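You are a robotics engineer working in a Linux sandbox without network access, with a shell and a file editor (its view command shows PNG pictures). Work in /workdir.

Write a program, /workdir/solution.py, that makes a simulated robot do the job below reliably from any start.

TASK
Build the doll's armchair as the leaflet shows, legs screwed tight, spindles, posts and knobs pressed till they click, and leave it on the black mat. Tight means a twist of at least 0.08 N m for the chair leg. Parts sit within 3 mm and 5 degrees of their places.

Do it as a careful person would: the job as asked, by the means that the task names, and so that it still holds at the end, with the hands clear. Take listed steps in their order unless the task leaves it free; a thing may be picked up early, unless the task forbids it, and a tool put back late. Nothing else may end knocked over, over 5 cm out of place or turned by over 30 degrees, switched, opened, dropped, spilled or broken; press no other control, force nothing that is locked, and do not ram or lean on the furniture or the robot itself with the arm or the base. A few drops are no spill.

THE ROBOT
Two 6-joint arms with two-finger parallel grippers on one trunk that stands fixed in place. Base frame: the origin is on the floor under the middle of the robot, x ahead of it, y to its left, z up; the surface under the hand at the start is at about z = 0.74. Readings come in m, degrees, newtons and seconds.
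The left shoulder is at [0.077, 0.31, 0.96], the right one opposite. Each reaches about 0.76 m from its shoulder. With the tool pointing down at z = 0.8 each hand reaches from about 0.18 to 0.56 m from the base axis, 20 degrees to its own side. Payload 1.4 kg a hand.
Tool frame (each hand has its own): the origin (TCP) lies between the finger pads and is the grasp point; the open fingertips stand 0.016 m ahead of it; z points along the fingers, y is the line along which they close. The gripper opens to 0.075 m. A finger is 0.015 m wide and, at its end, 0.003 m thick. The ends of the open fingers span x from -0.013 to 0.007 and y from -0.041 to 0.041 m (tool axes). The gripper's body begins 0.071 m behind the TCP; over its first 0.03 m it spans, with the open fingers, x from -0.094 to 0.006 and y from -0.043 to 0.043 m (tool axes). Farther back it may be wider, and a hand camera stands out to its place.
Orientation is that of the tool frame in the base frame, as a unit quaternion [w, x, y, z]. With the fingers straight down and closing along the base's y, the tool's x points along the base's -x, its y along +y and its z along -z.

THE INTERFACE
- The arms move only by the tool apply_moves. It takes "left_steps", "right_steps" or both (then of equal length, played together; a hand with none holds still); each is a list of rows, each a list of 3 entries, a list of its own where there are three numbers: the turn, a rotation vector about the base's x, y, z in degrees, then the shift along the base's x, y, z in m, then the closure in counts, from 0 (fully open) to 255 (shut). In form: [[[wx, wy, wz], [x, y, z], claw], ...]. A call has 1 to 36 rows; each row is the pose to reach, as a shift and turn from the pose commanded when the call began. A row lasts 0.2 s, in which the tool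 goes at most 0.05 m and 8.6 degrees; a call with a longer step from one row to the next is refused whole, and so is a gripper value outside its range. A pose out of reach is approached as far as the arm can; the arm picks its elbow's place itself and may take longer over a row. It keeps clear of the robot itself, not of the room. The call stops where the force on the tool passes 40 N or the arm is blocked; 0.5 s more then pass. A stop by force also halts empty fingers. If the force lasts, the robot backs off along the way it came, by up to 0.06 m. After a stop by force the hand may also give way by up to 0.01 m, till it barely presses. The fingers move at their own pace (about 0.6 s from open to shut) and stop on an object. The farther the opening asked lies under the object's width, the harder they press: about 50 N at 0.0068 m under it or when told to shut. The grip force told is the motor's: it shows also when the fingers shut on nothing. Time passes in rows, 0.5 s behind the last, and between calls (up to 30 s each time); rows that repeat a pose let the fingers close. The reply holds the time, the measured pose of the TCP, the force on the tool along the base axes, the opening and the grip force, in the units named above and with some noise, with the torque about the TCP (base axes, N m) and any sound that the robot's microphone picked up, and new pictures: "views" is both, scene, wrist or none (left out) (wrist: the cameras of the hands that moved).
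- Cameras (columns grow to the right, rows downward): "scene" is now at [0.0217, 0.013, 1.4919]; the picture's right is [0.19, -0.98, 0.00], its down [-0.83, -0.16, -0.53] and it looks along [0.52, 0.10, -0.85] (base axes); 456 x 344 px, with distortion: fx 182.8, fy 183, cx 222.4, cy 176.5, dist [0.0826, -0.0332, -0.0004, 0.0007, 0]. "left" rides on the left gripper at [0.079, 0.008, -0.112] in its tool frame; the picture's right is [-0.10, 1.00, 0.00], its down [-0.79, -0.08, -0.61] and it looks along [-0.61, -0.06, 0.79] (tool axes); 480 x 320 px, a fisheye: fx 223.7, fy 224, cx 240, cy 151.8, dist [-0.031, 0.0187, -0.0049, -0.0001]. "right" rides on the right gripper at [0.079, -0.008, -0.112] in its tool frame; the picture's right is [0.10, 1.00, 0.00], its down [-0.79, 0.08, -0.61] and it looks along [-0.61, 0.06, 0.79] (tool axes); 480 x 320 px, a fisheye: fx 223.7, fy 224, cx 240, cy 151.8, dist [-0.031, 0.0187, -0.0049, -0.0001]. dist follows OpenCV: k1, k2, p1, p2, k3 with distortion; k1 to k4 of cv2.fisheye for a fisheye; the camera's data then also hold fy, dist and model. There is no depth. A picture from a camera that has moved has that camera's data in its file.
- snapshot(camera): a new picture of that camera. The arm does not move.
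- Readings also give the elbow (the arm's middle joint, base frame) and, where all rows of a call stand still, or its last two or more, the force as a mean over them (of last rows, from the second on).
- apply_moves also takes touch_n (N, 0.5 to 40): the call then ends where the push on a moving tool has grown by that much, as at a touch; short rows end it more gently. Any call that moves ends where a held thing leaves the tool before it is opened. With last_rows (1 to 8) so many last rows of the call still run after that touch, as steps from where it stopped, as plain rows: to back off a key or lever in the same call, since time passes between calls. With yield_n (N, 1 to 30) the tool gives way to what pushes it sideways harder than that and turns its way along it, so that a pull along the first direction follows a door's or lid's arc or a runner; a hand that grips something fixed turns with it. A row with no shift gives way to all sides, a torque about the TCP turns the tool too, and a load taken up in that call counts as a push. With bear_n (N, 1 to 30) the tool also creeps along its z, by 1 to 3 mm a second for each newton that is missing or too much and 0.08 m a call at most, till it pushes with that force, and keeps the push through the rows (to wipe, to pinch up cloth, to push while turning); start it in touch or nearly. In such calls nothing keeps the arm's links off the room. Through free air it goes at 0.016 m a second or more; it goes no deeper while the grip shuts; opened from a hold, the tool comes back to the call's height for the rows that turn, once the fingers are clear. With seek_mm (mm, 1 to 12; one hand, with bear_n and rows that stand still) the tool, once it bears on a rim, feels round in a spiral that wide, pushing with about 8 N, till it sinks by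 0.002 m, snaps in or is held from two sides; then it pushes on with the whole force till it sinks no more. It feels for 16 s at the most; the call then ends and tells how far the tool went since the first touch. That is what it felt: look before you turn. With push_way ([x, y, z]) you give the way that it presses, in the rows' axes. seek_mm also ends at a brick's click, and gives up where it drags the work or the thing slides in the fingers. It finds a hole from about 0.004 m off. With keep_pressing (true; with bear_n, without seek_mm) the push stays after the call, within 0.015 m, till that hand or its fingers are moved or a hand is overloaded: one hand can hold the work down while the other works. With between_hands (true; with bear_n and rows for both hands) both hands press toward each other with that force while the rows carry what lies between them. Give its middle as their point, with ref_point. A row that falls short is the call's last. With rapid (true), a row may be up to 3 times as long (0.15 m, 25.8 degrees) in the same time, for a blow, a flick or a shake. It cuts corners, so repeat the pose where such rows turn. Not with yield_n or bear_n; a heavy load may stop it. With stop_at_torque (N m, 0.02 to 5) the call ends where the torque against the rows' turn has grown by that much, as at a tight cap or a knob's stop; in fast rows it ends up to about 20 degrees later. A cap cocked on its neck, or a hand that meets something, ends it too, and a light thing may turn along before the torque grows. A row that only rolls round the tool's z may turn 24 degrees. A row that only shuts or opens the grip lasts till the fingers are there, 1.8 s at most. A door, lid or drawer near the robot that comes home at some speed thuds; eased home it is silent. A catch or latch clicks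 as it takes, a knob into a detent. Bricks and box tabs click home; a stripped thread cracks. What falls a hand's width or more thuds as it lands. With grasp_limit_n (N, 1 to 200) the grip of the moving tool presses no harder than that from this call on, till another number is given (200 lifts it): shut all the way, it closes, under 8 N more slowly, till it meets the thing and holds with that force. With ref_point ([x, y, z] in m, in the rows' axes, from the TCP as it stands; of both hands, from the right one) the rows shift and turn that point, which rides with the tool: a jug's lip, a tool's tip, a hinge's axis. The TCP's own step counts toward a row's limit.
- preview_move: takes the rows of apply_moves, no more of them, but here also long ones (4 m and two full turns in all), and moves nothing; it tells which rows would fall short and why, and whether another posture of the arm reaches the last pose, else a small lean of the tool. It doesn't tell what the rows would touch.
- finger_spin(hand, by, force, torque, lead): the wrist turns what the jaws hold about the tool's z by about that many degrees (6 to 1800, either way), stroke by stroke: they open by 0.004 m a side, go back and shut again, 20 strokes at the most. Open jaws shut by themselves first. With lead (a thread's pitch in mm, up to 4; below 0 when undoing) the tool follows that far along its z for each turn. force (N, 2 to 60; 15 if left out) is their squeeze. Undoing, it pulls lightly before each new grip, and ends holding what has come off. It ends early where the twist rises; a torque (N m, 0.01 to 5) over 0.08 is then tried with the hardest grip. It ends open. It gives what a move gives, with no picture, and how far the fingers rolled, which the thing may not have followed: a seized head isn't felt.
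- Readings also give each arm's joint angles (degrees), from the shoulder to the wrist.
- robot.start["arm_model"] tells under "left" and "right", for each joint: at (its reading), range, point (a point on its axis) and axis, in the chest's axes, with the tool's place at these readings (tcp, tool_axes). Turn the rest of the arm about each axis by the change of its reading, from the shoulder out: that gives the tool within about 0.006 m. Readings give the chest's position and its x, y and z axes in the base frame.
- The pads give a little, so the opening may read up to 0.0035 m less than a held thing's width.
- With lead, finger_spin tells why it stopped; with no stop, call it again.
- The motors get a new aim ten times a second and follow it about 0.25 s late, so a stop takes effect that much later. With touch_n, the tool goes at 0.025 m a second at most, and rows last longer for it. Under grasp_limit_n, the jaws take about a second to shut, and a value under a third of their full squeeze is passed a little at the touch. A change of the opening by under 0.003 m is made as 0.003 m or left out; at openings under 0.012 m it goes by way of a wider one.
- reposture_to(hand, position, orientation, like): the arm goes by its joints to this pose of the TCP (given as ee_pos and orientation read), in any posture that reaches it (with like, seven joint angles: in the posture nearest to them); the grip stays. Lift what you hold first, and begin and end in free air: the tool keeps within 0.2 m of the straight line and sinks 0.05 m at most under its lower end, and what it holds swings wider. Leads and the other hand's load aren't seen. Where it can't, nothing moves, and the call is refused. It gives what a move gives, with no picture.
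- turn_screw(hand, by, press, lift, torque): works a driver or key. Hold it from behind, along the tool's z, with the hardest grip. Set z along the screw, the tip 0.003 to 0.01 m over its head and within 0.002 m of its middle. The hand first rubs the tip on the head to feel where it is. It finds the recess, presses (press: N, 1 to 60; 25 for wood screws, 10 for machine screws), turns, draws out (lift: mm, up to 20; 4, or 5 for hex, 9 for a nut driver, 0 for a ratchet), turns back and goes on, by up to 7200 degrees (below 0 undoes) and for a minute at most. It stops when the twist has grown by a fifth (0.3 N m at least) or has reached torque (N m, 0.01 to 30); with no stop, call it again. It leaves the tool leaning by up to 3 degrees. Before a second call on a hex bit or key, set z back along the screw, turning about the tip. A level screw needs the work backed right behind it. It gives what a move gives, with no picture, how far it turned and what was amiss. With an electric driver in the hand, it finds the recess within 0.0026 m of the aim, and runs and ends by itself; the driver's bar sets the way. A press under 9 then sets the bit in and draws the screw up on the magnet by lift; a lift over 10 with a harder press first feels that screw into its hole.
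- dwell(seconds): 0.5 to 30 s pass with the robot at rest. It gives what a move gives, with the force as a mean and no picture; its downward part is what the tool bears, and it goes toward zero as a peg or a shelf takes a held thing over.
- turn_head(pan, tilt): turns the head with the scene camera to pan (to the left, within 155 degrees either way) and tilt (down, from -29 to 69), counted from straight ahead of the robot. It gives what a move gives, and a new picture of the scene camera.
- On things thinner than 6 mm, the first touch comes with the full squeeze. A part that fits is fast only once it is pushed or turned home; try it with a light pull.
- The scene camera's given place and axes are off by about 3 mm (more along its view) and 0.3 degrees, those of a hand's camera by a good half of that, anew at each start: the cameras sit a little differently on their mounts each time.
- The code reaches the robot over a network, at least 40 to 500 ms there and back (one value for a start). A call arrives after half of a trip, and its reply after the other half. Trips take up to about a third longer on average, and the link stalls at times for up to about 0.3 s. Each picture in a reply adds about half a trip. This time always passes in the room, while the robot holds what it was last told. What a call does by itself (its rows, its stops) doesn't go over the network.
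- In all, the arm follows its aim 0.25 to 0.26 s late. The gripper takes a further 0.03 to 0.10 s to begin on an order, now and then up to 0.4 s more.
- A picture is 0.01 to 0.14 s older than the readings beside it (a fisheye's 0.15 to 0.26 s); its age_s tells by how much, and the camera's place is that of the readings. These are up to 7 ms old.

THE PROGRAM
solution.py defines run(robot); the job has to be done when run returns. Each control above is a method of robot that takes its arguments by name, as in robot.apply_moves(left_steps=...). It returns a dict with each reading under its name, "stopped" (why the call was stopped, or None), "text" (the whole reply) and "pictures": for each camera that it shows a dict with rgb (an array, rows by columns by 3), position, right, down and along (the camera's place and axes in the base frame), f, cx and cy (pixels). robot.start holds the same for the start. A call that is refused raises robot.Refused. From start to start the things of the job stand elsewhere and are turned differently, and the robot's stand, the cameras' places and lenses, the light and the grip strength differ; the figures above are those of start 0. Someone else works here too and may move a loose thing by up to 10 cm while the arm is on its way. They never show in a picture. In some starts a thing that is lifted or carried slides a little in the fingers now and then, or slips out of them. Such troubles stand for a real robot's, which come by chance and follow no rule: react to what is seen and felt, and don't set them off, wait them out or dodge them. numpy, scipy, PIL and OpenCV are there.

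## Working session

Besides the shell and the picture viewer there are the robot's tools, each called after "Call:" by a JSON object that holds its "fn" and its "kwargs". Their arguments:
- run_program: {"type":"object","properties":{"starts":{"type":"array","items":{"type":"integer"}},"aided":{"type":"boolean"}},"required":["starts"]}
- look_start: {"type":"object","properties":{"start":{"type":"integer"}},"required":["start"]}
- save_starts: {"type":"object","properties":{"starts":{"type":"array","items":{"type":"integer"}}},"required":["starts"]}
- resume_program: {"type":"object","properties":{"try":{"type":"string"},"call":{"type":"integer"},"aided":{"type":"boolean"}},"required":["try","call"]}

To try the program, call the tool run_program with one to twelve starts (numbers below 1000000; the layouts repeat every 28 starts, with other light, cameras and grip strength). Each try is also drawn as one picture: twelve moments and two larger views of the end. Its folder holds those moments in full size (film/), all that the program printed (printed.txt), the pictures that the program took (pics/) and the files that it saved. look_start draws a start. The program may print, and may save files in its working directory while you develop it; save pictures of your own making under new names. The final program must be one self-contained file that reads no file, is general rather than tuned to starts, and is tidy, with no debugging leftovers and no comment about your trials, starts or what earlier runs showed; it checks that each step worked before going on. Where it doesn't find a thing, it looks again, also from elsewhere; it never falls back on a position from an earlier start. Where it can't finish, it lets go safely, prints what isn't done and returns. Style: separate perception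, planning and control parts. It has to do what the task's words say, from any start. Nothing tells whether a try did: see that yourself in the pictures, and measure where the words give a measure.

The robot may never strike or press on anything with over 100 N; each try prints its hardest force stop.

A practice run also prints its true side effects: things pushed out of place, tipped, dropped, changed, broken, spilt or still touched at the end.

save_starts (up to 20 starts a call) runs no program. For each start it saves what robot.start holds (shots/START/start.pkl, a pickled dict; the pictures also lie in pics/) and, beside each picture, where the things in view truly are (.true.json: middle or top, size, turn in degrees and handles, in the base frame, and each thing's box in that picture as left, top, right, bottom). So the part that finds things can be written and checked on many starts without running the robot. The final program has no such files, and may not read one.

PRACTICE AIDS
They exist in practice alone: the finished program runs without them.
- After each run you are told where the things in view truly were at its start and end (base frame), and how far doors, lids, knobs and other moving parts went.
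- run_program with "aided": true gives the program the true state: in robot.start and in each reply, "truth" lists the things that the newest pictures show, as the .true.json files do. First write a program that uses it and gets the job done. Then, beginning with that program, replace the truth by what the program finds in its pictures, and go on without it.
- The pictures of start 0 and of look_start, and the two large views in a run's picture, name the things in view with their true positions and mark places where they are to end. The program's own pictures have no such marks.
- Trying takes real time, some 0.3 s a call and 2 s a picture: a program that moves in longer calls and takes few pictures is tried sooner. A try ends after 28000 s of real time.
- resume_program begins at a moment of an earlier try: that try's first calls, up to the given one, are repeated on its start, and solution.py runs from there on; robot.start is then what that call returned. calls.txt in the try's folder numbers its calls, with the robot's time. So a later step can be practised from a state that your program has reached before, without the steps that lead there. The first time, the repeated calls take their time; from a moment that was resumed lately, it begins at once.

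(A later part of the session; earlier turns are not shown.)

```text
0.7  0.6 -0.7  0.5  0.6] F [-0.1 -1.8  3.5] M [-0.1   0.01 -0.01] w 38.3 miss [-0.9 -0.  -0.4] [-0.4  0.2  0.1]
[740 1748s w2568]   settle True [-0.9 -0.  -0.4]
[741 1750s w2570] ##  took left  knob held [0.383 0.336 0.749] x70 z[-0.33 -0.94 -0.  ] lean 15 w 17.8
[742 1753s w2573] left [0.384  0.3365 0.7909] q [ -6.  25. 127.  26.  12. 102.] lag [ 0.2 -1.1 -0.3  0.6  0.4  0.5] F [-0.9 -1.  -1.7] M [-0.02 -0.06  0.  ] w 17.8 miss [ 1.3 -0.  -1.5] [-0.   0.1  0. ]
[747 1765s w2594] look 0.78/466 0.86/306 | l  r[0.01 0.12 0.09] t[-0.9  0.1 -0.4] | r  r[ 0.14  0.16 -0.02] t[-0.4  0.4 -0.2] | knob 0.75 r[-0.12 -0.86 -1.5 ] t[ 1.4 -0.3  0.1] | seat 0.79 r[-0.02  0.14 -0.05] t[ 0.3 -0.7 -0.1]
[748 1768s w2598] left [0.3531 0.1434 1.0467] q [-25. -36. 144.  -1.  -5.   0.] lag [-0.2  0.1  0.6 -0.5  0.1 -0.3] F [0.5 1.5 2.2] M [ 0.04  0.01 -0.04] w 17.8 miss [ 0.5 -0.8 -2.8] [0.4 0.4 0. ]
[750 1768s w2601] look 0.81/618 0.88/299 | l  r[-0.11  0.01  0.02] t[ 0.7 -0.2 -0.5] | r  r[0.   0.01 0.02] t[-0.1 -0.2 -0. ] | knob 0.76 r[-0.07  0.62  0.11] t[0.2 0.  0.2] | seat 0.82 r[-0.06  0.07 -0.01] t[ 0.  -0.2  0.1]
[751 1770s w2603]   settle True knob pins [[0.2, 0.8, 13.3]] tilt [-0.2  0.1  0.3] F [ 1.7 -1.2  2.6] click False
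[752 1773s w2607] left [0.3518 0.1434 1.0381] q [-25. -36. 147.  -5.  -6.   0.] lag [-0.1  0.2  0.5 -0.4 -0.8  0.6] F [0.4 1.7 2.8] M [ 0.01  0.1  -0.04] w 17.8 miss [-0.8 -1.   0.8] [-0.1 -0.2 -0.1]
[752 1773s w2607]   rel knob pins [[-0.2, -1.2, 5.8]] tilt [ 0.1 -0.2 -0.1] F [0.4 1.7 2.8] click False
[752 1773s w2607] ##  engaged 12.0 knob pins [[-0.2, -1.2, 5.8]] tilt [ 0.1 -0.2 -0.1] F [0.4 1.7 2.8] click False
[753 1774s w2611] left [0.3541 0.1441 1.0345] q [-24. -36. 148.  -7.  -6.   0.] lag [ 0.4  0.6  0.7  0.2 -0.6  0.4] F [-3.  -0.1  2.1] M [0.07 0.11 0.02] w 17.8 miss [ 1.6 -0.2  3.2] [-0.2 -0.8 -0. ]
[753 1774s w2611]   rel knob pins [[1.7, 0.6, 2.3]] tilt [ 0.2 -0.7 -0. ] F [-3.  -0.1  2.1] click False
[754 1782s w2629] apply_moves heard: snap
[754 1782s w2629] ##   push 19.0 knob pins [[1.9, 1.2, 1.2]] tilt [ 0.2 -1.  -0.3] F [-4.4  1.1 -0.4] click True 
[757 1790s w2640] left [0.3105 0.1693 1.0453] q [-23. -52. 150.   6.  -8.   1.] lag [ 0.6 -0.4  0.4  1.1 -1.1  0.7] F [ 0.5 -1.1  0.8] M [-0.03 -0.06  0.03] w 29.7 miss [0.3 0.3 0.3] [-0.1 -0.3  0.3]
[757 1790s w2640] CHECKPOINT ## mounted knob
[762 1804s w2652] look 0.83/666 | seat 0.76 r[-0.06  0.   -0.15] t[1.5 0.7 0.1]
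[764 1807s w2654] ## undone []
[764 1807s w2654] ## END cpu 163

start 132: the program ran to its end; ended at 2137 s after 885 calls; force stops 0; side effects: none; picture: runs/022_start132/film.png
truly, at the start (base frame, m): black mat top [0.43, -0.012, 0.742], turned -90.0 degrees; chair seat middle [0.407, 0.004, 0.757], turned 86.0 degrees; chair arm middle [0.285, 0.187, 0.747], turned -110.0 degrees; chair arm middle [0.38, 0.296, 0.747], turned -67.0 degrees; crest rail middle [0.32, -0.372, 0.753], turned -123.0 degrees; chair leg middle [0.54, 0.327, 0.796], turned 90.0 degrees; chair leg middle [0.54, 0.271, 0.796], turned 90.0 degrees; chair leg middle [0.54, 0.215, 0.796], turned 90.0 degrees; chair leg middle [0.54, 0.159, 0.796], turned 90.0 degrees; dark back spindle middle [0.43, -0.202, 0.826], turned -90.0 degrees; dark back spindle middle [0.43, -0.247, 0.826], turned -90.0 degrees; dark back spindle middle [0.43, -0.293, 0.826], turned -90.0 degrees; tall back post middle [0.54, -0.296, 0.84], turned -90.0 degrees; tall back post middle [0.54, -0.345, 0.84], turned -90.0 degrees; short arm post middle [0.54, -0.2, 0.789], turned -90.0 degrees; short arm post middle [0.54, -0.248, 0.789], turned -90.0 degrees
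truly, at the end (base frame, m): chair seat middle [0.43, -0.011, 0.846], turned -135.0 degrees; chair arm middle [0.478, 0.03, 0.922], turned -135.0 degrees; chair arm middle [0.387, -0.06, 0.922], turned 45.0 degrees; crest rail middle [0.467, -0.048, 1.007], turned -135.0 degrees; chair leg middle [0.345, -0.018, 0.792], turned -120.0 degrees; chair leg middle [0.436, 0.073, 0.792], turned -165.0 degrees; chair leg middle [0.426, -0.098, 0.792], turned 180.0 degrees; dark back spindle middle [0.488, -0.027, 0.926], turned -61.0 degrees; dark back spindle middle [0.467, -0.049, 0.926], turned -33.0 degrees; dark back spindle middle [0.446, -0.07, 0.926], turned -45.0 degrees; tall back post middle [0.512, -0.003, 0.94], turned 0.0 degrees; tall back post middle [0.422, -0.094, 0.94], turned -45.0 degrees; short arm post middle [0.45, 0.059, 0.889], turned -45.0 degrees; short arm post middle [0.36, -0.032, 0.889], turned -45.0 degrees; acorn knob middle [0.422, -0.094, 1.034], turned -173.0 degrees; acorn knob middle [0.512, -0.003, 1.034], turned -170.0 degrees
07] left [0.3253 0.3898 0.7963] q [ 13.   5. 149.  -3.  15. -30.] lag [-0.4 -0.1 -0.8  0.6 -0.4 -0.1] F [ 0.3  0.7 -3.3] M [-0.01 -0.06 -0.01] w 17.7 miss [4.4 0.2 2.6] [ 0.1 -0.5 -0.2]
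[863 2086s w2935] look 0.82/723 0.85/695 | l  r[0.1  0.23 0.13] t[-0.4  0.1  0. ] | r  r[-0.25 -0.03 -0.03] t[0.4 0.2 0.1] | knob 0.79 r[-0.42 -1.39  1.54] t[ 0.8 -0.4 -0.1] | seat 0.79 r[0.06 0.   0.14] t[ 0.2 -0.2  0.2]
[864 2092s w2942] left [ 0.4077 -0.0932  1.0535] q [-67.  42.  59.  60.  59. 105.] lag [ 0.3 -0.1 -0.2 -0.5  1.2  0.2] F [ 1.1 -8.9  2.7] M [0.   0.09 0.01] w 17.7 miss [-2.  -1.7 -3.1] [-0.1  0.7 -0.4]
[866 2092s w2945] look 0.81/800 0.84/681 | l  r[-0.    0.17 -0.04] t[-0.5  0.4 -0.1] | r  r[ 0.15  0.07 -0.06] t[-0.3 -0.  -0.6] | knob 0.82 r[-1.58  0.41 -2.4 ] t[-0.4 -0.1 -0.3] | seat 0.76 r[0.05 0.03 0.02] t[-0.1  0.1 -0.1]
[870 2098s w2953]   settle False knob pins [[0.7, -0.3, 15.5]] tilt [ 0.1 -0.3 -0.2] F [ 1.  -4.5  0.5] click False
[871 2101s w2958] left [ 0.4089 -0.0918  1.0443] q [-67.  43.  58.  61.  60. 101.] lag [-0.4  0.8 -1.1  0.6  0.6 -0.6] F [ 1.1 -6.3  1.2] M [0.06 0.03 0.  ] w 17.7 miss [-0.5 -0.3 -0.5] [-0.4 -0.1 -0.2]
[871 2101s w2958]   rel knob pins [[0.6, 0.3, 4.5]] tilt [ 0.4 -0.  -0.2] F [ 1.1 -6.3  1.2] click False
[871 2101s w2958] ##  engaged 12.0 knob pins [[0.6, 0.3, 4.5]] tilt [ 0.4 -0.  -0.2] F [ 1.1 -6.3  1.2] click False
[872 2102s w2962] left [ 0.4094 -0.092   1.0414] q [-67.  43.  59.  59.  60. 101.] lag [-0.1  1.8 -0.6  0.6  0.2 -0.9] F [ 0.5 -2.5  2.5] M [ 0.04  0.13 -0.02] w 17.7 miss [ 0.  -0.5  2.6] [-0.5 -0.6 -0.1]
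[872 2102s w2962]   rel knob pins [[-0.0, 0.7, 1.6]] tilt [ 0.6  0.4 -0.1] F [ 0.5 -2.5  2.5] click False
[873 2110s w2982] apply_moves heard: snap
[873 2110s w2982] ##   push 19.0 knob pins [[-0.5, -0.1, 0.6]] tilt [0.6 1.7 0.6] F [-1.7  5.4 -0.5] click True 
[876 2116s w2993] left [ 0.3885 -0.0978  1.0493] q [-70.  45.  54.  68.  62.  95.] lag [-0.4  1.1 -0.7 -0.   0.9 -0.2] F [-0.5  7.4 -1.8] M [-0.04  0.05 -0.03] w 29.6 miss [-1.3 -1.3 -0.1] [-0.4  0.4 -0.1]
[876 2116s w2993] CHECKPOINT ## mounted knob
[878 2118s w2995] apply_moves left hand out of reach, approached as far as the arm can: row 1 (row 1: the arm would meet the other arm; short by 0.02 m and 3.0 degrees)
[878 2118s w2995] travel miss left [ 168.5 -567.9   19.9] [-70.  45.  53.  68.  62.  95.]
[883 2134s w3007] look 0.80/848 | seat 0.71 r[-0.06 -0.    0.02] t[0.9 0.8 0.1]
[885 2137s w3010] ## undone []
[885 2137s w3010] ## END cpu 209

start 133: the program ran to its end; ended at 1953 s after 847 calls; force stops 0; side effects: none; picture: runs/022_start133/film.png
truly, at the start (base frame, m): black mat top [0.43, -0.012, 0.742], turned -90.0 degrees; chair seat middle [0.427, -0.013, 0.757], turned 88.0 degrees; chair arm middle [0.302, 0.145, 0.747], turned 123.0 degrees; chair arm middle [0.307, 0.275, 0.747], turned -155.0 degrees; crest rail middle [0.327, -0.222, 0.753], turned -23.0 degrees; chair leg middle [0.54, 0.327, 0.796], turned 90.0 degrees; chair leg middle [0.54, 0.271, 0.796], turned 90.0 degrees; chair leg middle [0.54, 0.215, 0.796], turned 90.0 degrees; chair leg middle [0.54, 0.159, 0.796], turned 90.0 degrees; dark back spindle middle [0.43, -0.202, 0.826], turned -90.0 degrees; dark back spindle middle [0.43, -0.247, 0.826], turned -90.0 degrees; dark back spindle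 middle [0.43, -0.293, 0.826], turned -90.0 degrees; tall back post middle [0.54, -0.296, 0.84], turned -90.0 degrees; tall back post middle [0.54, -0.345, 0.84], turned -90.0 degrees; short arm post middle [0.54, -0.2, 0.789], turned -90.0 degrees; short arm post middle [0.54, -0.248, 0.789], turned -90.0 degrees
truly, at the end (base frame, m): black mat top [0.43, -0.012, 0.742], turned -90.0 degrees; chair seat middle [0.443, -0.003, 0.846], turned -136.0 degrees; chair arm middle [0.493, 0.037, 0.922], turned -136.0 degrees; chair arm middle [0.4, -0.051, 0.922], turned -137.0 degrees; crest rail middle [0.48, -0.042, 1.007], turned 44.0 degrees; chair leg middle [0.359, -0.008, 0.792], turned -136.0 degrees; chair leg middle [0.451, 0.081, 0.792], turned -179.0 degrees; chair leg middle [0.437, -0.09, 0.792], turned -76.0 degrees; dark back spindle middle [0.501, -0.021, 0.926], turned -61.0 degrees; dark back spindle middle [0.479, -0.042, 0.926], turned -32.0 degrees; dark back spindle middle [0.458, -0.062, 0.926], turned -47.0 degrees; tall back post middle [0.526, 0.002, 0.94], turned -2.0 degrees; tall back post middle [0.433, -0.086, 0.94], turned -46.0 degrees; short arm post middle [0.465, 0.066, 0.889], turned -47.0 degrees; short arm post middle [0.372, -0.022, 0.889], turned -46.0 degrees; acorn knob middle [0.433, -0.086, 1.034], turned -148.0 degrees
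-0.14] t[-0.3  0.1 -0.3] | knob 0.71 r[ 1.4  -5.1   1.67] t[3.3 0.6 0.3] | seat 0.78 r[0.11 0.21 0.13] t[-0.7 -0.1 -0.1]
[826 1904s w2806] right [ 0.4262 -0.094   1.0488] q [ 24. -12. 125.  -3.  18.  -5.] lag [ 0.5  0.4  0.9 -1.4 -0.5 -0.2] F [ 1.9 -0.9  2.8] M [-0.01  0.06  0.  ] w 17.7 miss [ 0.   1.2 -1.1] [-0.2  0.4  0.1]
[828 1904s w2809] look 0.82/405 0.83/303 | l  r[-0.   -0.    0.03] t[ 0.4  0.3 -0.3] | r  r[-0.03  0.    0.08] t[-0.  -0.3 -0.6] | knob 0.72 r[-0.76  2.37 -0.22] t[-0.2 -0.2  0.3] | seat 0.81 r[ 0.05  0.18 -0.02] t[-0.6  0.2  0.2]
[832 1909s w2814]   settle False knob pins [[-0.0, 1.2, 13.1]] tilt [ 0.3  0.4 -0.1] F [-2.5 -0.6  0.2] click False
[833 1912s w2818] right [ 0.4269 -0.0935  1.0434] q [ 23. -13. 130. -11.  20.  -4.] lag [-0.3  1.   1.2 -0.8  0.4 -0.3] F [-0.8 -0.6  3.2] M [-0.06  0.12 -0.06] w 17.7 miss [0.9 1.8 6.3] [ 0.4 -0.8  0.2]
[833 1912s w2818]   rel knob pins [[2.1, 0.6, 11.5]] tilt [-0.3 -0.9  0.2] F [-0.8 -0.6  3.2] click False
[833 1912s w2818] ##   landed 12.0 knob pins [[2.1, 0.6, 11.5]] tilt [-0.3 -0.9  0.2] F [-0.8 -0.6  3.2] click False
[835 1921s w2840] right [ 0.4244 -0.0963  1.035 ] q [ 23. -12. 130.  -9.  19.  -4.] lag [-0.2 -0.8  0.8 -2.2  0.6  0.2] F [3.1 1.2 2.7] M [-0.01 -0.03 -0.02] w 17.7 miss [-1.6 -1.  -4.1] [-0.6  1.1 -0.4]
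[835 1921s w2840]   rel knob pins [[-2.1, 0.4, 2.6]] tilt [ 0.3  1.2 -0.4] F [3.1 1.2 2.7] click False
[835 1921s w2840] ##   scrubbed knob pins [[-2.1, 0.4, 2.6]] tilt [ 0.3  1.2 -0.4] F [3.1 1.2 2.7] click False
[835 1921s w2840] ##  engaged 12.0 knob pins [[-2.1, 0.4, 2.6]] tilt [ 0.3  1.2 -0.4] F [3.1 1.2 2.7] click False
[836 1923s w2845] right [ 0.4265 -0.0955  1.0357] q [ 23. -12. 131. -12.  20.  -4.] lag [-0.1  1.1  0.9 -1.1  0.7 -0.1] F [-1.3 -0.8  2.4] M [-0.03  0.05 -0.08] w 17.7 miss [ 0.6 -0.3  4.6] [ 0.2 -0.5 -0.2]
[836 1923s w2845]   rel knob pins [[0.3, -0.7, 3.7]] tilt [-0.2 -0.5 -0.2] F [-1.3 -0.8  2.4] click False
[837 1930s w2862] apply_moves heard: snap
[837 1930s w2862] ##   push 19.0 knob pins [[-0.5, 0.1, 1.2]] tilt [-0.1 -0.7  0.3] F [-0.9 -1.4  2.1] click True 
[840 1938s w2870] right [ 0.3882 -0.1298  1.0501] q [ 18. -25. 136.  -5.  25.  -5.] lag [-0.  -0.3  0.2  1.   0.1 -0.6] F [3.2 2.  1.2] M [ 0.04 -0.06 -0.05] w 29.8 miss [-0.9  0.4  1.5] [ 0.6 -0.4  0.2]
[840 1938s w2870] CHECKPOINT ## mounted knob
[845 1950s w2880] look 0.84/774 | seat 0.76 r[-0.02 -0.03 -1.06] t[ 3.3 -0.3  0.1]
[847 1952s w2882] ## undone []
[847 1952s w2882] ## END cpu 223

start 134: the program ran to its end; ended at 1817 s after 794 calls; force stops 0; side effects: none; picture: runs/022_start134/film.png
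truly, at the start (base frame, m): black mat top [0.38, 0.088, 0.742], turned -90.0 degrees; chair seat middle [0.359, 0.1, 0.757], turned 83.0 degrees; chair arm middle [0.384, 0.318, 0.747], turned 20.0 degrees; chair arm middle [0.686, 0.436, 0.747], turned 146.0 degrees; crest rail middle [0.262, -0.139, 0.753], turned -76.0 degrees; chair leg middle [0.49, 0.427, 0.796], turned 90.0 degrees; chair leg middle [0.49, 0.371, 0.796], turned 90.0 degrees; chair leg middle [0.49, 0.315, 0.796], turned 90.0 degrees; chair leg middle [0.49, 0.259, 0.796], turned 90.0 degrees; dark back spindle middle [0.38, -0.102, 0.826], turned -90.0 degrees; dark back spindle middle [0.38, -0.147, 0.826], turned -90.0 degrees; dark back spindle middle [0.38, -0.193, 0.826], turned -90.0 degrees; tall back post middle [0.49, -0.196, 0.84], turned -90.0 degrees; tall back post middle [0.49, -0.245, 0.84], turned -90.0 degrees; short arm post middle [0.49, -0.1, 0.789], turned -90.0 degrees; short arm post middle [0.49, -0.148, 0.789], turned -90.0 degrees
truly, at the end (base frame, m): chair seat middle [0.359, 0.076, 0.846], turned -90.0 degrees; chair arm middle [0.363, 0.011, 0.922], turned -90.0 degrees; chair arm middle [0.363, 0.139, 0.922], turned -90.0 degrees; crest rail middle [0.412, 0.076, 1.007], turned -90.0 degrees; chair leg middle [0.304, 0.011, 0.792], turned -90.0 degrees; chair leg middle [0.304, 0.139, 0.792], turned -119.0 degrees; dark back spindle middle [0.412, 0.106, 0.926], turned -44.0 degrees; dark back spindle middle [0.412, 0.076, 0.926], turned -15.0 degrees; dark back spindle middle [0.412, 0.046, 0.926], turned -16.0 degrees; tall back post middle [0.412, 0.14, 0.94], turned 15.0 degrees; tall back post middle [0.412, 0.012, 0.94], turned -30.0 degrees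; short arm post middle [0.324, 0.14, 0.889], turned -16.0 degrees; short arm post middle [0.324, 0.012, 0.889], turned -30.0 degrees; acorn knob middle [0.412, 0.14, 1.034], turned 99.0 degrees; acorn knob middle [0.412, 0.012, 1.034], turned 131.0 degrees; red finial middle [0.32, 0.695, 0.751], turned -90.0 degrees
 [ 0.1  0.9  0.8 -1.1  0.6  0.6] F [ 1.7 -0.7  3.1] M [-0.03 -0.08  0.1 ] w 36.6 miss [ 0.4 -0.4 -0.1] [0.1 0.  0.2]
[771 1765s w2549]   settle True [ 0.4 -0.4 -0.1]
[772 1766s w2550] ##  took left  knob held [0.23  0.47  0.749] x25 z[0.91 0.42 0.  ] lean 30 w 17.7
[773 1769s w2553] left [0.2321 0.4722 0.7926] q [37. 46. 99. 66. 10. 13.] lag [-0.1 -1.3  0.2 -0.   0.3  0.2] F [ 0.8 -0.6 -2.1] M [ 0.03 -0.05  0.07] w 17.7 miss [-0.3  0.9 -1.5] [-0.   0.3 -0.1]
[777 1777s w2568] look 0.77/523 0.73/412 | l  r[ 0.04  0.38 -0.22] t[ 0.1 -0.5 -0.7] | r  r[ 0.09  0.06 -0.07] t[-0.5  0.1 -0.6] | knob 0.82 r[-1.09  2.19  0.77] t[-0.6 -0.1  0.1] | seat 0.70 r[-0.13  0.12  0.29] t[-0.8 -0.9 -0.1]
[778 1781s w2573] left [0.4097 0.1441 1.0524] q [ -7.   3. 100.  44. -53.  54.] lag [-0.1 -0.9  1.  -1.4 -0.4 -0.5] F [ 3.6 -0.1  2.5] M [0.01 0.05 0.  ] w 17.7 miss [0.3 0.1 0. ] [0.1 0.1 0.1]
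[780 1781s w2577] look 0.76/571 0.73/409 | l  r[-0.01  0.03 -0.11] t[-0.1 -0.  -0.4] | r  r[-0.   -0.02 -0.01] t[ 0.   0.1 -0.2] | knob 0.82 r[ 0.31  0.2  -0.49] t[-0.1 -0.  -0.1] | seat 0.71 r[-0.02  0.07  0.06] t[-0.2 -0.1 -0. ]
[781 1783s w2579]   settle True knob pins [[-0.3, -0.5, 15.1]] tilt [ 0.5 -0.  -0.1] F [ 1.2  0.3 -0.2] click False
[782 1785s w2583] left [0.4099 0.1444 1.0397] q [ -7.   3. 104.  41. -54.  53.] lag [-0.2  0.3  1.2 -1.7 -0.2 -0.9] F [1.7 0.5 1.1] M [0.07 0.01 0.03] w 17.7 miss [ 0.5  0.4 -0.6] [-0.1  0.3 -0.2]
[782 1785s w2583]   rel knob pins [[-0.2, 0.5, 4.4]] tilt [-0.3 -0.  -0.2] F [1.7 0.5 1.1] click False
[782 1785s w2583] ##  engaged 12.0 knob pins [[-0.2, 0.5, 4.4]] tilt [-0.3 -0.  -0.2] F [1.7 0.5 1.1] click False
[783 1787s w2588] left [0.4096 0.1437 1.0382] q [ -7.   2. 104.  40. -54.  53.] lag [-0.8 -0.8  1.6 -2.   0.9 -0.8] F [5.3 2.3 2.8] M [-0.05  0.08 -0.02] w 17.7 miss [ 0.2 -0.3  3.8] [-0.2 -0.2 -0.2]
[783 1787s w2588]   rel knob pins [[0.4, 0.1, 2.8]] tilt [ 0.1 -0.2 -0.2] F [5.3 2.3 2.8] click False
[784 1794s w2607] apply_moves heard: snap
[784 1794s w2607] ##   push 19.0 knob pins [[0.6, -0.4, 1.8]] tilt [ 0.7 -0.4 -0. ] F [-1.2 -0.5 -2.6] click True 
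[787 1802s w2616] left [0.3964 0.1888 1.06  ] q [  1.   1.  99.  57. -57.  65.] lag [-0.   0.3 -0.2 -0.2 -0.5  0.2] F [-3.3 -1.8 -2.4] M [ 0.04 -0.06  0.03] w 29.8 miss [ 0.6  0.2 -1.1] [0.  0.3 0. ]
[787 1802s w2616] CHECKPOINT ## mounted knob
[792 1814s w2627] look 0.80/702 | seat 0.72 r[-0.01 -0.   -0.08] t[ 0.2 -0.3  0. ]
[794 1817s w2629] ## undone []
[794 1817s w2629] ## END cpu 168

start 135: the program ran to its end; ended at 1998 s after 931 calls; force stops 0; side effects: none; picture: runs/022_start135/film.png
truly, at the start (base frame, m): black mat top [0.43, 0.138, 0.742], turned -90.0 degrees; chair seat middle [0.44, 0.149, 0.757], turned 89.0 degrees; chair arm middle [0.415, 0.352, 0.747], turned 57.0 degrees; chair arm middle [0.274, 0.21, 0.748], turned 112.0 degrees; crest rail middle [0.346, -0.171, 0.753], turned 64.0 degrees; chair leg middle [0.54, 0.477, 0.796], turned 90.0 degrees; chair leg middle [0.54, 0.421, 0.796], turned 90.0 degrees; chair leg middle [0.54, 0.365, 0.796], turned 90.0 degrees; chair leg middle [0.54, 0.309, 0.796], turned 90.0 degrees; dark back spindle middle [0.43, -0.052, 0.826], turned -90.0 degrees; dark back spindle middle [0.43, -0.097, 0.826], turned -90.0 degrees; dark back spindle middle [0.43, -0.143, 0.826], turned -90.0 degrees; tall back post middle [0.54, -0.146, 0.84], turned -90.0 degrees; tall back post middle [0.54, -0.195, 0.84], turned -90.0 degrees; short arm post middle [0.54, -0.05, 0.789], turned -90.0 degrees; short arm post middle [0.54, -0.098, 0.789], turned -90.0 degrees
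truly, at the end (base frame, m): chair seat middle [0.431, 0.138, 0.846], turned -135.0 degrees; chair arm middle [0.389, 0.09, 0.922], turned -135.0 degrees; chair arm middle [0.48, 0.18, 0.922], turned -135.0 degrees; crest rail middle [0.468, 0.1, 1.007], turned 45.0 degrees; chair leg middle [0.347, 0.132, 0.792], turned 151.0 degrees; chair leg middle [0.428, 0.051, 0.792], turned 165.0 degrees; dark back spindle middle [0.49, 0.122, 0.926], turned -12.0 degrees; dark back spindle middle [0.469, 0.1, 0.926], turned -15.0 degrees; dark back spindle middle [0.447, 0.079, 0.926], turned -75.0 degrees; tall back post middle [0.514, 0.146, 0.94], turned -90.0 degrees; tall back post middle [0.423, 0.055, 0.94], turned -60.0 degrees; short arm post middle [0.452, 0.208, 0.889], turned -105.0 degrees; short arm post middle [0.361, 0.117, 0.889], turned -60.0 degrees; acorn knob middle [0.514, 0.146, 1.034], turned 131.0 degrees; acorn knob middle [0.423, 0.055, 1.034], turned -127.0 degrees; red finial middle [0.37, 0.745, 0.751], turned -90.0 degrees
side); the commanded pose is now the measured one
[899 1935s w2782] look 0.84/729 0.79/492 | l  r[-0.08 -0.02 -0.05] t[ 0.1 -0.  -0.3] | r  r[-0.02  0.17  0.  ] t[ 0.2  0.2 -0.1] | knob 0.73 r[-1.66 -2.21 -0.47] t[ 0.  -0.3 -0.6] | seat 0.76 r[ 0.23 -0.    1.24] t[-0.5 -0.5  0.4]
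[901 1943s w2790] left [0.3762 0.0224 1.0277] q [-65.  38.  80.  79.  71.  70.] lag [-0.7  2.3 -3.6  6.7  3.1 -6.4] F [0.1 5.3 0.5] M [ 0.02 -0.05  0.01] w 30.4 miss [  1.2  -0.7 -14.4] [-0.7  3.6 -0.5]
[903 1943s w2793] look 0.82/969 0.79/582 | l  r[-0.08 -0.02 -0.19] t[-0.8  0.1  0.2] | r  r[-0.02 -0.01 -0.04] t[ 0.2  0.1 -0.5] | knob 0.90 r[-0.06  1.3   0.  ] t[0.4 0.4 2.7] | seat 0.76 r[-0.19 -0.   -0.09] t[ 0.1  0.  -0. ]
Trouble: the knob is not home
[903 1943s w2793] ## TROUBLE the knob is not home verify < insert < mount < persist
[912 1962s w2809] look 0.90/103 | r  r[-0.   -0.01 -0.06] t[-0.4  0.7 -0.3] | knob 0.73 r[ 0.11  0.08 -0.  ] t[-0.  -0.1 -0.1]
[913 1964s w2811] right [0.3988 0.026  1.0541] q [ 44.   1. 106.  10.   1.   1.] lag [-0.2  2.4 -1.9 -1.2  1.  -0.3] F [-2.8 -1.9 -0.7] M [-0.02  0.04 -0.02] w 37.2 miss [-1.5 -2.6  1.8] [-0.  -0.1 -0.3]
[914 1964s w2812] look 0.92/100 | r  r[-0.08 -0.02  0.02] t[-0.2  0.5 -0.4] | knob 0.82 r[ 0.05  0.07 -0.  ] t[ 0.  -0.1 -0.1]
[915 1967s w2815] right [0.416  0.0448 1.0392] q [ 44.   7. 103.   7.   0.   1.] lag [ 0.2  2.5 -2.2 -1.   0.6 -0. ] F [-1.9 -2.9 -1.2] M [0.   0.05 0.04] w 37.2 miss [-2.4 -1.7  0.7] [-0.1 -0.1 -0.2]
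[918 1970s w2817]   settle False [-2.8 -0.5  0.4]
[919 1972s w2819] ##  took right  knob held [0.425 0.054 1.036] x45 z[-0.02 -0.02  1.  ] lean 61 w 17.8
[920 1973s w2824] right [0.4155 0.0453 1.0378] q [ 44.   7. 103.   8.   1.   2.] lag [-0.4  2.6 -1.9  0.6  0.9 -0. ] F [-2.1 -2.6  0.4] M [ 0.03 -0.02  0.02] w 17.8 miss [-1.   0.1  3.8] [ 0.4 -0.5 -0. ]
[920 1973s w2824]   rel knob pins [[-0.5, 0.8, 2.9]] tilt [-0.1 -0.6 -0. ] F [-2.1 -2.6  0.4] click False
[921 1980s w2841] apply_moves heard: snap
[921 1980s w2841] ##   push 19.0 knob pins [[-0.4, -0.3, 1.8]] tilt [ 0.2 -0.  -0.1] F [-1.9 -1.5 -1.1] click True 
[924 1987s w2847] right [0.3815 0.0093 1.0632] q [ 44.  -3. 107.  14.   2.   2.] lag [-0.3  1.  -0.3 -0.3  0.7 -0.4] F [1.6 2.7 1.1] M [ 0.05 -0.05 -0.02] w 29.8 miss [-3.1 -2.9  0.3] [-0.1  0.3 -0.1]
[924 1987s w2847] CHECKPOINT ## mounted knob
[929 1996s w2854] look 0.81/809 | seat 0.71 r[-0.07 -0.03 -0.04] t[ 0.5 -0.   0. ]
[931 1998s w2856] ## undone []
[931 1998s w2856] ## END cpu 151

start 136: the program ran to its end; ended at 1904 s after 861 calls; force stops 0; side effects: none; picture: runs/022_start136/film.png
truly, at the start (base frame, m): black mat top [0.38, -0.012, 0.742], turned -90.0 degrees; chair seat middle [0.401, -0.025, 0.757], turned 83.0 degrees; chair arm middle [0.313, 0.43, 0.747], turned 54.0 degrees; chair arm middle [0.205, -0.029, 0.747], turned -15.0 degrees; crest rail middle [0.268, -0.257, 0.753], turned 68.0 degrees; chair leg middle [0.49, 0.327, 0.796], turned 90.0 degrees; chair leg middle [0.49, 0.271, 0.796], turned 90.0 degrees; chair leg middle [0.49, 0.215, 0.796], turned 90.0 degrees; chair leg middle [0.49, 0.159, 0.796], turned 90.0 degrees; dark back spindle middle [0.38, -0.202, 0.826], turned -90.0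 degrees; dark back spindle middle [0.38, -0.247, 0.826], turned -90.0 degrees; dark back spindle middle [0.38, -0.293, 0.826], turned -90.0 degrees; tall back post middle [0.49, -0.296, 0.84], turned -90.0 degrees; tall back post middle [0.49, -0.345, 0.84], turned -90.0 degrees; short arm post middle [0.49, -0.2, 0.789], turned -90.0 degrees; short arm post middle [0.49, -0.248, 0.789], turned -90.0 degrees
truly, at the end (base frame, m): chair seat middle [0.37, 0.0, 0.846], turned -134.0 degrees; chair arm middle [0.417, 0.043, 0.922], turned -133.0 degrees; chair arm middle [0.328, -0.05, 0.922], turned -134.0 degrees; crest rail middle [0.408, -0.037, 1.007], turned 46.0 degrees; chair leg middle [0.286, -0.008, 0.792], turned -118.0 degrees; chair leg middle [0.374, 0.084, 0.792], turned -161.0 degrees; chair leg middle [0.368, -0.087, 0.792], turned -179.0 degrees; dark back spindle middle [0.429, -0.015, 0.926], turned -45.0 degrees; dark back spindle middle [0.408, -0.037, 0.926], turned -29.0 degrees; dark back spindle middle [0.387, -0.059, 0.926], turned -45.0 degrees; tall back post middle [0.452, 0.009, 0.94], turned 16.0 degrees; tall back post middle [0.364, -0.083, 0.94], turned -29.0 degrees; short arm post middle [0.389, 0.07, 0.889], turned -43.0 degrees; short arm post middle [0.3, -0.022, 0.889], turned -44.0 degrees; acorn knob middle [0.364, -0.083, 1.034], turned 141.0 degrees; acorn knob middle [0.452, 0.009, 1.034], turned 143.0 degrees
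.7  0.2  0.6] F [ 1.2 -0.9  1.1] M [-0.02  0.08  0.05] w 36.6 miss [0.7 1.1 0.1] [-0.2  0.  -0.1]
[838 1857s w2735]   settle True [0.7 1.1 0.1]
[839 1859s w2737] ##  took left  knob held [0.325 0.232 0.749] x-36 z[ 0.82 -0.57  0.  ] lean 30 w 17.8
[840 1861s w2740] left [0.327  0.2321 0.7936] q [-21.  48.  94.  64.   6.  14.] lag [ 0.1 -0.9 -0.5  0.6  0.   0.6] F [ 1.1  0.  -1. ] M [-0.04 -0.01  0.05] w 17.8 miss [-0.1  1.6 -0.5] [0.2 0.1 0. ]
[844 1868s w2754] look 0.78/571 0.84/257 | l  r[-0.05 -0.13  0.17] t[-1.4 -0.4 -0.8] | r  r[-0.08 -0.16 -0.05] t[-2.1 -0.4 -0.8] | knob 0.81 r[-0.26 -0.4  -0.44] t[ 1.  -0.1  0.5] | seat 0.77 r[-0.15 -0.08 -0.45] t[ 0.  -0.5 -0.2]
[845 1871s w2757] left [0.4394 0.0127 1.0535] q [-36.   2. 104.  10.  -7.   6.] lag [-0.5 -0.4  0.7 -0.8  0.1  0.9] F [ 2.6 -1.8  2.8] M [ 0.03  0.1  -0.03] w 17.8 miss [-0.6 -0.9  1.2] [ 0.  -0.3 -0.1]
[847 1871s w2759] look 0.74/683 0.84/255 | l  r[-0.02 -0.09  0.12] t[-1.   0.1 -0. ] | r  r[-0.05  0.11  0.03] t[0.4 0.2 0.1] | knob 0.81 r[-0.08  2.85 -0.18] t[-0.7 -0.1  0. ] | seat 0.74 r[-0.12 -0.16  0.05] t[ 0.3 -0.2  0. ]
[848 1872s w2761]   settle True knob pins [[0.2, 0.5, 13.1]] tilt [-0.   0.2 -0. ] F [ 2.4 -3.   1.2] click False
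[849 1875s w2765] left [0.4409 0.0138 1.0405] q [-35.   1. 110.   1.  -8.   6.] lag [-0.5 -0.6  0.6 -0.4  0.2  0. ] F [ 2.  -1.3  0.9] M [ 0.02  0.05 -0.05] w 17.8 miss [0.7 0.  0.8] [-0.2 -0.2  0.1]
[849 1875s w2765]   rel knob pins [[0.5, 0.5, 5.9]] tilt [ 0.  -0.3  0.1] F [ 2.  -1.3  0.9] click False
[849 1875s w2765] ##  engaged 12.0 knob pins [[0.5, 0.5, 5.9]] tilt [ 0.  -0.3  0.1] F [ 2.  -1.3  0.9] click False
[850 1876s w2769] left [0.4407 0.0125 1.037 ] q [-36.   1. 112.  -1.  -8.   6.] lag [-0.5  0.8  0.5  0.   0.   0.3] F [-1.2  2.2  0.9] M [-0.01  0.   -0.02] w 17.8 miss [ 0.5 -1.3  3.3] [-0.5 -0.7  0. ]
[850 1876s w2769]   rel knob pins [[1.5, -0.5, 2.4]] tilt [ 0.1 -0.9  0. ] F [-1.2  2.2  0.9] click False
[851 1884s w2786] apply_moves heard: snap
[851 1884s w2786] ##   push 19.0 knob pins [[1.6, -0.6, 1.7]] tilt [ 0.2 -0.8  0.1] F [1.  0.7 2.3] click True 
[854 1890s w2794] left [0.407  0.0465 1.0584] q [-34. -10. 116.   6.  -9.   6.] lag [-0.  -0.9  0.9  0.1 -0.4  1.2] F [ 2.1 -2.4  2.2] M [-0.05 -0.02  0.02] w 29.8 miss [ 0.7  1.8 -0.8] [-0.   0.5  0.2]
[854 1890s w2794] CHECKPOINT ## mounted knob
[859 1902s w2804] look 0.82/795 | seat 0.73 r[-0.01  0.09 -0.29] t[0.4 0.5 0.1]
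[861 1904s w2806] ## undone []
[861 1904s w2806] ## END cpu 199

start 138: the program ran to its end; ended at 2048 s after 825 calls; force stops 0; side effects: none; picture: runs/022_start138/film.png
truly, at the start (base frame, m): black mat top [0.43, 0.038, 0.742], turned -90.0 degrees; chair seat middle [0.414, 0.042, 0.757], turned 101.0 degrees; chair arm middle [0.593, 0.471, 0.747], turned 43.0 degrees; chair arm middle [0.328, 0.396, 0.747], turned -55.0 degrees; crest rail middle [0.326, -0.179, 0.753], turned -157.0 degrees; chair leg middle [0.54, 0.377, 0.796], turned 90.0 degrees; chair leg middle [0.54, 0.321, 0.796], turned 90.0 degrees; chair leg middle [0.54, 0.265, 0.796], turned 90.0 degrees; chair leg middle [0.54, 0.209, 0.796], turned 90.0 degrees; dark back spindle middle [0.43, -0.152, 0.826], turned -90.0 degrees; dark back spindle middle [0.43, -0.197, 0.826], turned -90.0 degrees; dark back spindle middle [0.43, -0.243, 0.826], turned -90.0 degrees; tall back post middle [0.54, -0.246, 0.84], turned -90.0 degrees; tall back post middle [0.54, -0.295, 0.84], turned -90.0 degrees; short arm post middle [0.54, -0.15, 0.789], turned -90.0 degrees; short arm post middle [0.54, -0.198, 0.789], turned -90.0 degrees
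truly, at the end (base frame, m): chair seat middle [0.427, 0.034, 0.846], turned -136.0 degrees; chair arm middle [0.384, -0.013, 0.922], turned -136.0 degrees; chair arm middle [0.477, 0.076, 0.922], turned -136.0 degrees; crest rail middle [0.464, -0.004, 1.007], turned -136.0 degrees; chair leg middle [0.343, 0.029, 0.792], turned -106.0 degrees; chair leg middle [0.435, 0.118, 0.792], turned -165.0 degrees; chair leg middle [0.423, -0.053, 0.792], turned -165.0 degrees; chair leg middle [0.514, 0.037, 0.792], turned -46.0 degrees; dark back spindle middle [0.486, 0.017, 0.926], turned -45.0 degrees; dark back spindle middle [0.464, -0.004, 0.926], turned -46.0 degrees; dark back spindle middle [0.443, -0.024, 0.926], turned -61.0 degrees; tall back post middle [0.51, 0.041, 0.94], turned -31.0 degrees; tall back post middle [0.419, -0.048, 0.94], turned -46.0 degrees; short arm post middle [0.449, 0.104, 0.889], turned -46.0 degrees; short arm post middle [0.357, 0.015, 0.889], turned -61.0 degrees; acorn knob middle [0.51, 0.041, 1.034], turned 107.0 degrees
0.4  0.9  1.7] M [0.02 0.03 0.01] w 36.5 miss [ 0.8 -0.1  1.1] [ 0.2 -0.3 -0. ]
[798 1976s w2717]   settle True [ 0.8 -0.1  1.1]
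[799 1978s w2719] ##  took left  knob held [0.475 0.484 0.749] x169 z[ 0.98 -0.19 -0.  ] lean 0 w 17.8
[800 1980s w2722] left [0.4719 0.4847 0.7879] q [22. 59. 61. 59. -1. 31.] lag [-0.  -1.2 -0.5  0.8 -0.2 -0.2] F [ 1.1  1.2 -1.5] M [ 0.02 -0.02 -0.04] w 17.8 miss [-0.6 -0.1 -4.7] [-0.1  0.2  0.1]
[805 1999s w2748] look 0.67/492 0.82/665 | l  r[-0.2   0.12  0.32] t[ 0.6  1.1 -0.6] | r  r[-0.12 -0.03 -0.02] t[-0.8  0.1 -1.4] | knob 0.71 r[ 0.28 -0.18  0.48] t[ 0.4  0.1 -0.5] | seat 0.75 r[ 0.07  0.05 -0.28] t[ 0.1  0.3 -0. ]
[806 2002s w2751] left [ 0.4073 -0.0496  1.0458] q [-57.   9. 125. -45.  40.  -3.] lag [-0.4  0.4  0.5 -0.2 -0.2 -0.5] F [0.1 0.  2.7] M [0.1  0.01 0.01] w 17.8 miss [-0.5 -0.8 -1.7] [ 0.2 -0.  -0.2]
[808 2002s w2755] look 0.77/545 0.81/663 | l  r[ 0.11 -0.06 -0.08] t[ 0.2 -0.3 -0.4] | r  r[-0.04 -0.02 -0.05] t[-0.1 -0.3  0.2] | knob 0.73 r[-0.15  0.11 -0.81] t[ 0.  -0.2  0.2] | seat 0.79 r[-0.01  0.04  0.2 ] t[-0.1  0.1  0.1]
[812 2010s w2762]   settle False knob pins [[0.5, -0.0, 16.5]] tilt [-0.2 -0.1  0.1] F [ 1.3 -3.7  1.3] click False
[813 2012s w2767] left [ 0.4087 -0.049   1.0345] q [-57.  11. 126. -47.  42.  -3.] lag [ 0.1  0.4  0.7 -0.2 -0.5  0.1] F [-1.3  1.3  2.2] M [ 0.08  0.02 -0.02] w 17.8 miss [ 0.5 -0.4 -0.8] [-0.1 -0.  -0. ]
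[813 2012s w2767]   rel knob pins [[0.6, -0.2, 4.2]] tilt [-0.1 -0.  -0. ] F [-1.3  1.3  2.2] click False
[813 2012s w2767] ##  engaged 12.0 knob pins [[0.6, -0.2, 4.2]] tilt [-0.1 -0.  -0. ] F [-1.3  1.3  2.2] click False
[814 2014s w2771] left [ 0.4084 -0.0491  1.0333] q [-57.  11. 126. -49.  41.  -3.] lag [-0.2  0.9  0.7  0.   0.2  0.4] F [ 1.2 -0.9  2.1] M [0.07 0.05 0.  ] w 17.8 miss [ 0.2 -0.5  4. ] [-0.7 -0.4 -0.2]
[814 2014s w2771]   rel knob pins [[0.4, -0.5, 3.1]] tilt [-0.6 -0.6 -0.2] F [ 1.2 -0.9  2.1] click False
[815 2022s w2787] apply_moves heard: snap
[815 2022s w2787] ##   push 19.0 knob pins [[0.4, -0.2, 2.0]] tilt [-0.4 -1.  -0.3] F [ 1.9 -2.6  2.1] click True 
[818 2029s w2796] left [ 0.3576 -0.0347  1.0285] q [-64.   4. 136. -53.  47.  -2.] lag [-0.6 -0.9  0.3  0.   0.8  0.5] F [ 2.9 -3.  -1. ] M [-0.01  0.05 -0.07] w 29.8 miss [-0.3 -0.  -2.6] [-0.1  0.1 -0.2]
[818 2029s w2796] CHECKPOINT ## mounted knob
[823 2044s w2808] look 0.83/783 | seat 0.74 r[-0.04 -0.05  0.07] t[ 0.6 -0.   0. ]
[825 2048s w2810] ## undone []
[825 2048s w2810] ## END cpu 146

start 139: the program ran to its end; ended at 2145 s after 897 calls; force stops 0; side effects: none; picture: runs/022_start139/film.png
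truly, at the start (base frame, m): black mat top [0.43, -0.062, 0.742], turned -90.0 degrees; chair seat middle [0.429, -0.069, 0.757], turned 95.0 degrees; chair arm middle [0.247, 0.024, 0.747], turned 164.0 degrees; chair arm middle [0.428, 0.344, 0.747], turned 148.0 degrees; crest rail middle [0.48, -0.307, 0.753], turned 96.0 degrees; chair leg middle [0.54, 0.277, 0.796], turned 90.0 degrees; chair leg middle [0.54, 0.221, 0.796], turned 90.0 degrees; chair leg middle [0.54, 0.165, 0.796], turned 90.0 degrees; chair leg middle [0.54, 0.109, 0.796], turned 90.0 degrees; dark back spindle middle [0.43, -0.252, 0.826], turned -90.0 degrees; dark back spindle middle [0.43, -0.297, 0.826], turned -90.0 degrees; dark back spindle middle [0.43, -0.343, 0.826], turned -90.0 degrees; tall back post middle [0.54, -0.346, 0.84], turned -90.0 degrees; tall back post middle [0.54, -0.395, 0.84], turned -90.0 degrees; short arm post middle [0.54, -0.25, 0.789], turned -90.0 degrees; short arm post middle [0.54, -0.298, 0.789], turned -90.0 degrees
truly, at the end (base frame, m): black mat top [0.43, -0.062, 0.742], turned -90.0 degrees; chair seat middle [0.42, -0.074, 0.846], turned -135.0 degrees; chair arm middle [0.379, -0.123, 0.922], turned -135.0 degrees; chair arm middle [0.469, -0.032, 0.922], turned -135.0 degrees; crest rail middle [0.458, -0.111, 1.007], turned 45.0 degrees; chair leg middle [0.336, -0.08, 0.792], turned -120.0 degrees; chair leg middle [0.427, 0.01, 0.792], turned -165.0 degrees; chair leg middle [0.417, -0.161, 0.792], turned -90.0 degrees; dark back spindle middle [0.479, -0.09, 0.926], turned -46.0 degrees; dark back spindle middle [0.458, -0.111, 0.926], turned -29.0 degrees; dark back spindle middle [0.437, -0.132, 0.926], turned -45.0 degrees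; tall back post middle [0.503, -0.066, 0.94], turned 15.0 degrees; tall back post middle [0.413, -0.157, 0.94], turned -31.0 degrees; short arm post middle [0.441, -0.004, 0.889], turned -60.0 degrees; short arm post middle [0.35, -0.094, 0.889], turned -45.0 degrees; acorn knob middle [0.503, -0.066, 1.034], turned 132.0 degrees
4 0.3 0.6] | knob 0.69 r[-0.2  -1.45 -0.75] t[ 3.6 -0.2  1.5] | seat 0.67 r[-0.03  0.02 -0.72] t[ 0.7  1.1 -0. ]
[877 2094s w2922] left [ 0.493  -0.0651  1.0437] q [-51.  22. 107. -38.  38.  -1.] lag [-0.4  0.9  0.8 -0.9 -0.1 -0.5] F [ 0.8 -0.3  1.4] M [ 0.11  0.07 -0.04] w 17.5 miss [-1.  -1.9 -1.9] [-0.   0.1  0.1]
[879 2094s w2927] look 0.74/647 0.75/244 | l  r[-0.1   0.23  0.1 ] t[1.8 1.1 0.6] | r  r[ 0.08 -0.03  0.01] t[ 0.   0.2 -0.7] | knob 0.66 r[-0.66  2.1  -0.18] t[-0.7 -0.1 -0. ] | seat 0.74 r[ 0.13 -0.07 -0.22] t[ 0.3 -1.1  0.5]
[882 2100s w2935]   settle True knob pins [[0.2, -0.1, 13.4]] tilt [ 0.3  0.1 -0.1] F [-0.3 -0.7 -3.4] click False
[883 2102s w2940] left [ 0.4932 -0.0648  1.0402] q [-51.  23. 109. -46.  38.   1.] lag [ 0.1  1.5  0.5  0.1  0.1 -0.4] F [ 0.7 -0.8  3. ] M [0.12 0.02 0.01] w 17.5 miss [-0.3 -0.   6.3] [-1.3 -0.8 -0. ]
[883 2102s w2940]   rel knob pins [[-0.1, -0.2, 11.6]] tilt [-1.  -1.1 -0. ] F [ 0.7 -0.8  3. ] click False
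[883 2102s w2940] ##   landed 12.0 knob pins [[-0.1, -0.2, 11.6]] tilt [-1.  -1.1 -0. ] F [ 0.7 -0.8  3. ] click False
[885 2111s w2968] left [ 0.4937 -0.0648  1.0314] q [-51.  24. 109. -45.  38.   2.] lag [-0.6  0.2  0.4 -0.6  0.4  0. ] F [ 2.9 -2.6  2.9] M [0.01 0.04 0.01] w 17.5 miss [ 0.2 -0.1 -4.5] [ 0.3  0.2 -0. ]
[885 2111s w2968]   rel knob pins [[0.1, -0.0, 2.4]] tilt [ 0.2  0.2 -0. ] F [ 2.9 -2.6  2.9] click False
[885 2111s w2968] ##   scrubbed knob pins [[0.1, -0.0, 2.4]] tilt [ 0.2  0.2 -0. ] F [ 2.9 -2.6  2.9] click False
[885 2111s w2968] ##  engaged 12.0 knob pins [[0.1, -0.0, 2.4]] tilt [ 0.2  0.2 -0. ] F [ 2.9 -2.6  2.9] click False
[886 2113s w2973] left [ 0.4933 -0.0654  1.0322] q [-51.  24. 110. -47.  38.   2.] lag [-0.6  1.2  0.7 -0.1  0.2 -0.4] F [-0.3  1.   3. ] M [ 0.12  0.07 -0.04] w 17.5 miss [-0.2 -0.7  4.3] [-0.7 -0.7  0. ]
[886 2113s w2973]   rel knob pins [[0.1, -0.8, 3.5]] tilt [-0.5 -0.9  0. ] F [-0.3  1.   3. ] click False
[887 2121s w2995] apply_moves heard: snap
[887 2121s w2995] ##   push 19.0 knob pins [[-0.5, -0.6, 2.5]] tilt [-1.  -1.6  0.2] F [ 0.7 -0.2  0.7] click True 
[890 2128s w3007] left [ 0.4408 -0.0534  1.0285] q [-56.  17. 122. -53.  43.   2.] lag [-0.6 -0.6  0.6 -0.9  0.4  0.3] F [ 2.1 -2.3  1. ] M [ 0.07  0.07 -0.06] w 29.5 miss [-1.  -1.3 -0.7] [-0.1  0.1 -0.2]
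[890 2128s w3007] CHECKPOINT ## mounted knob
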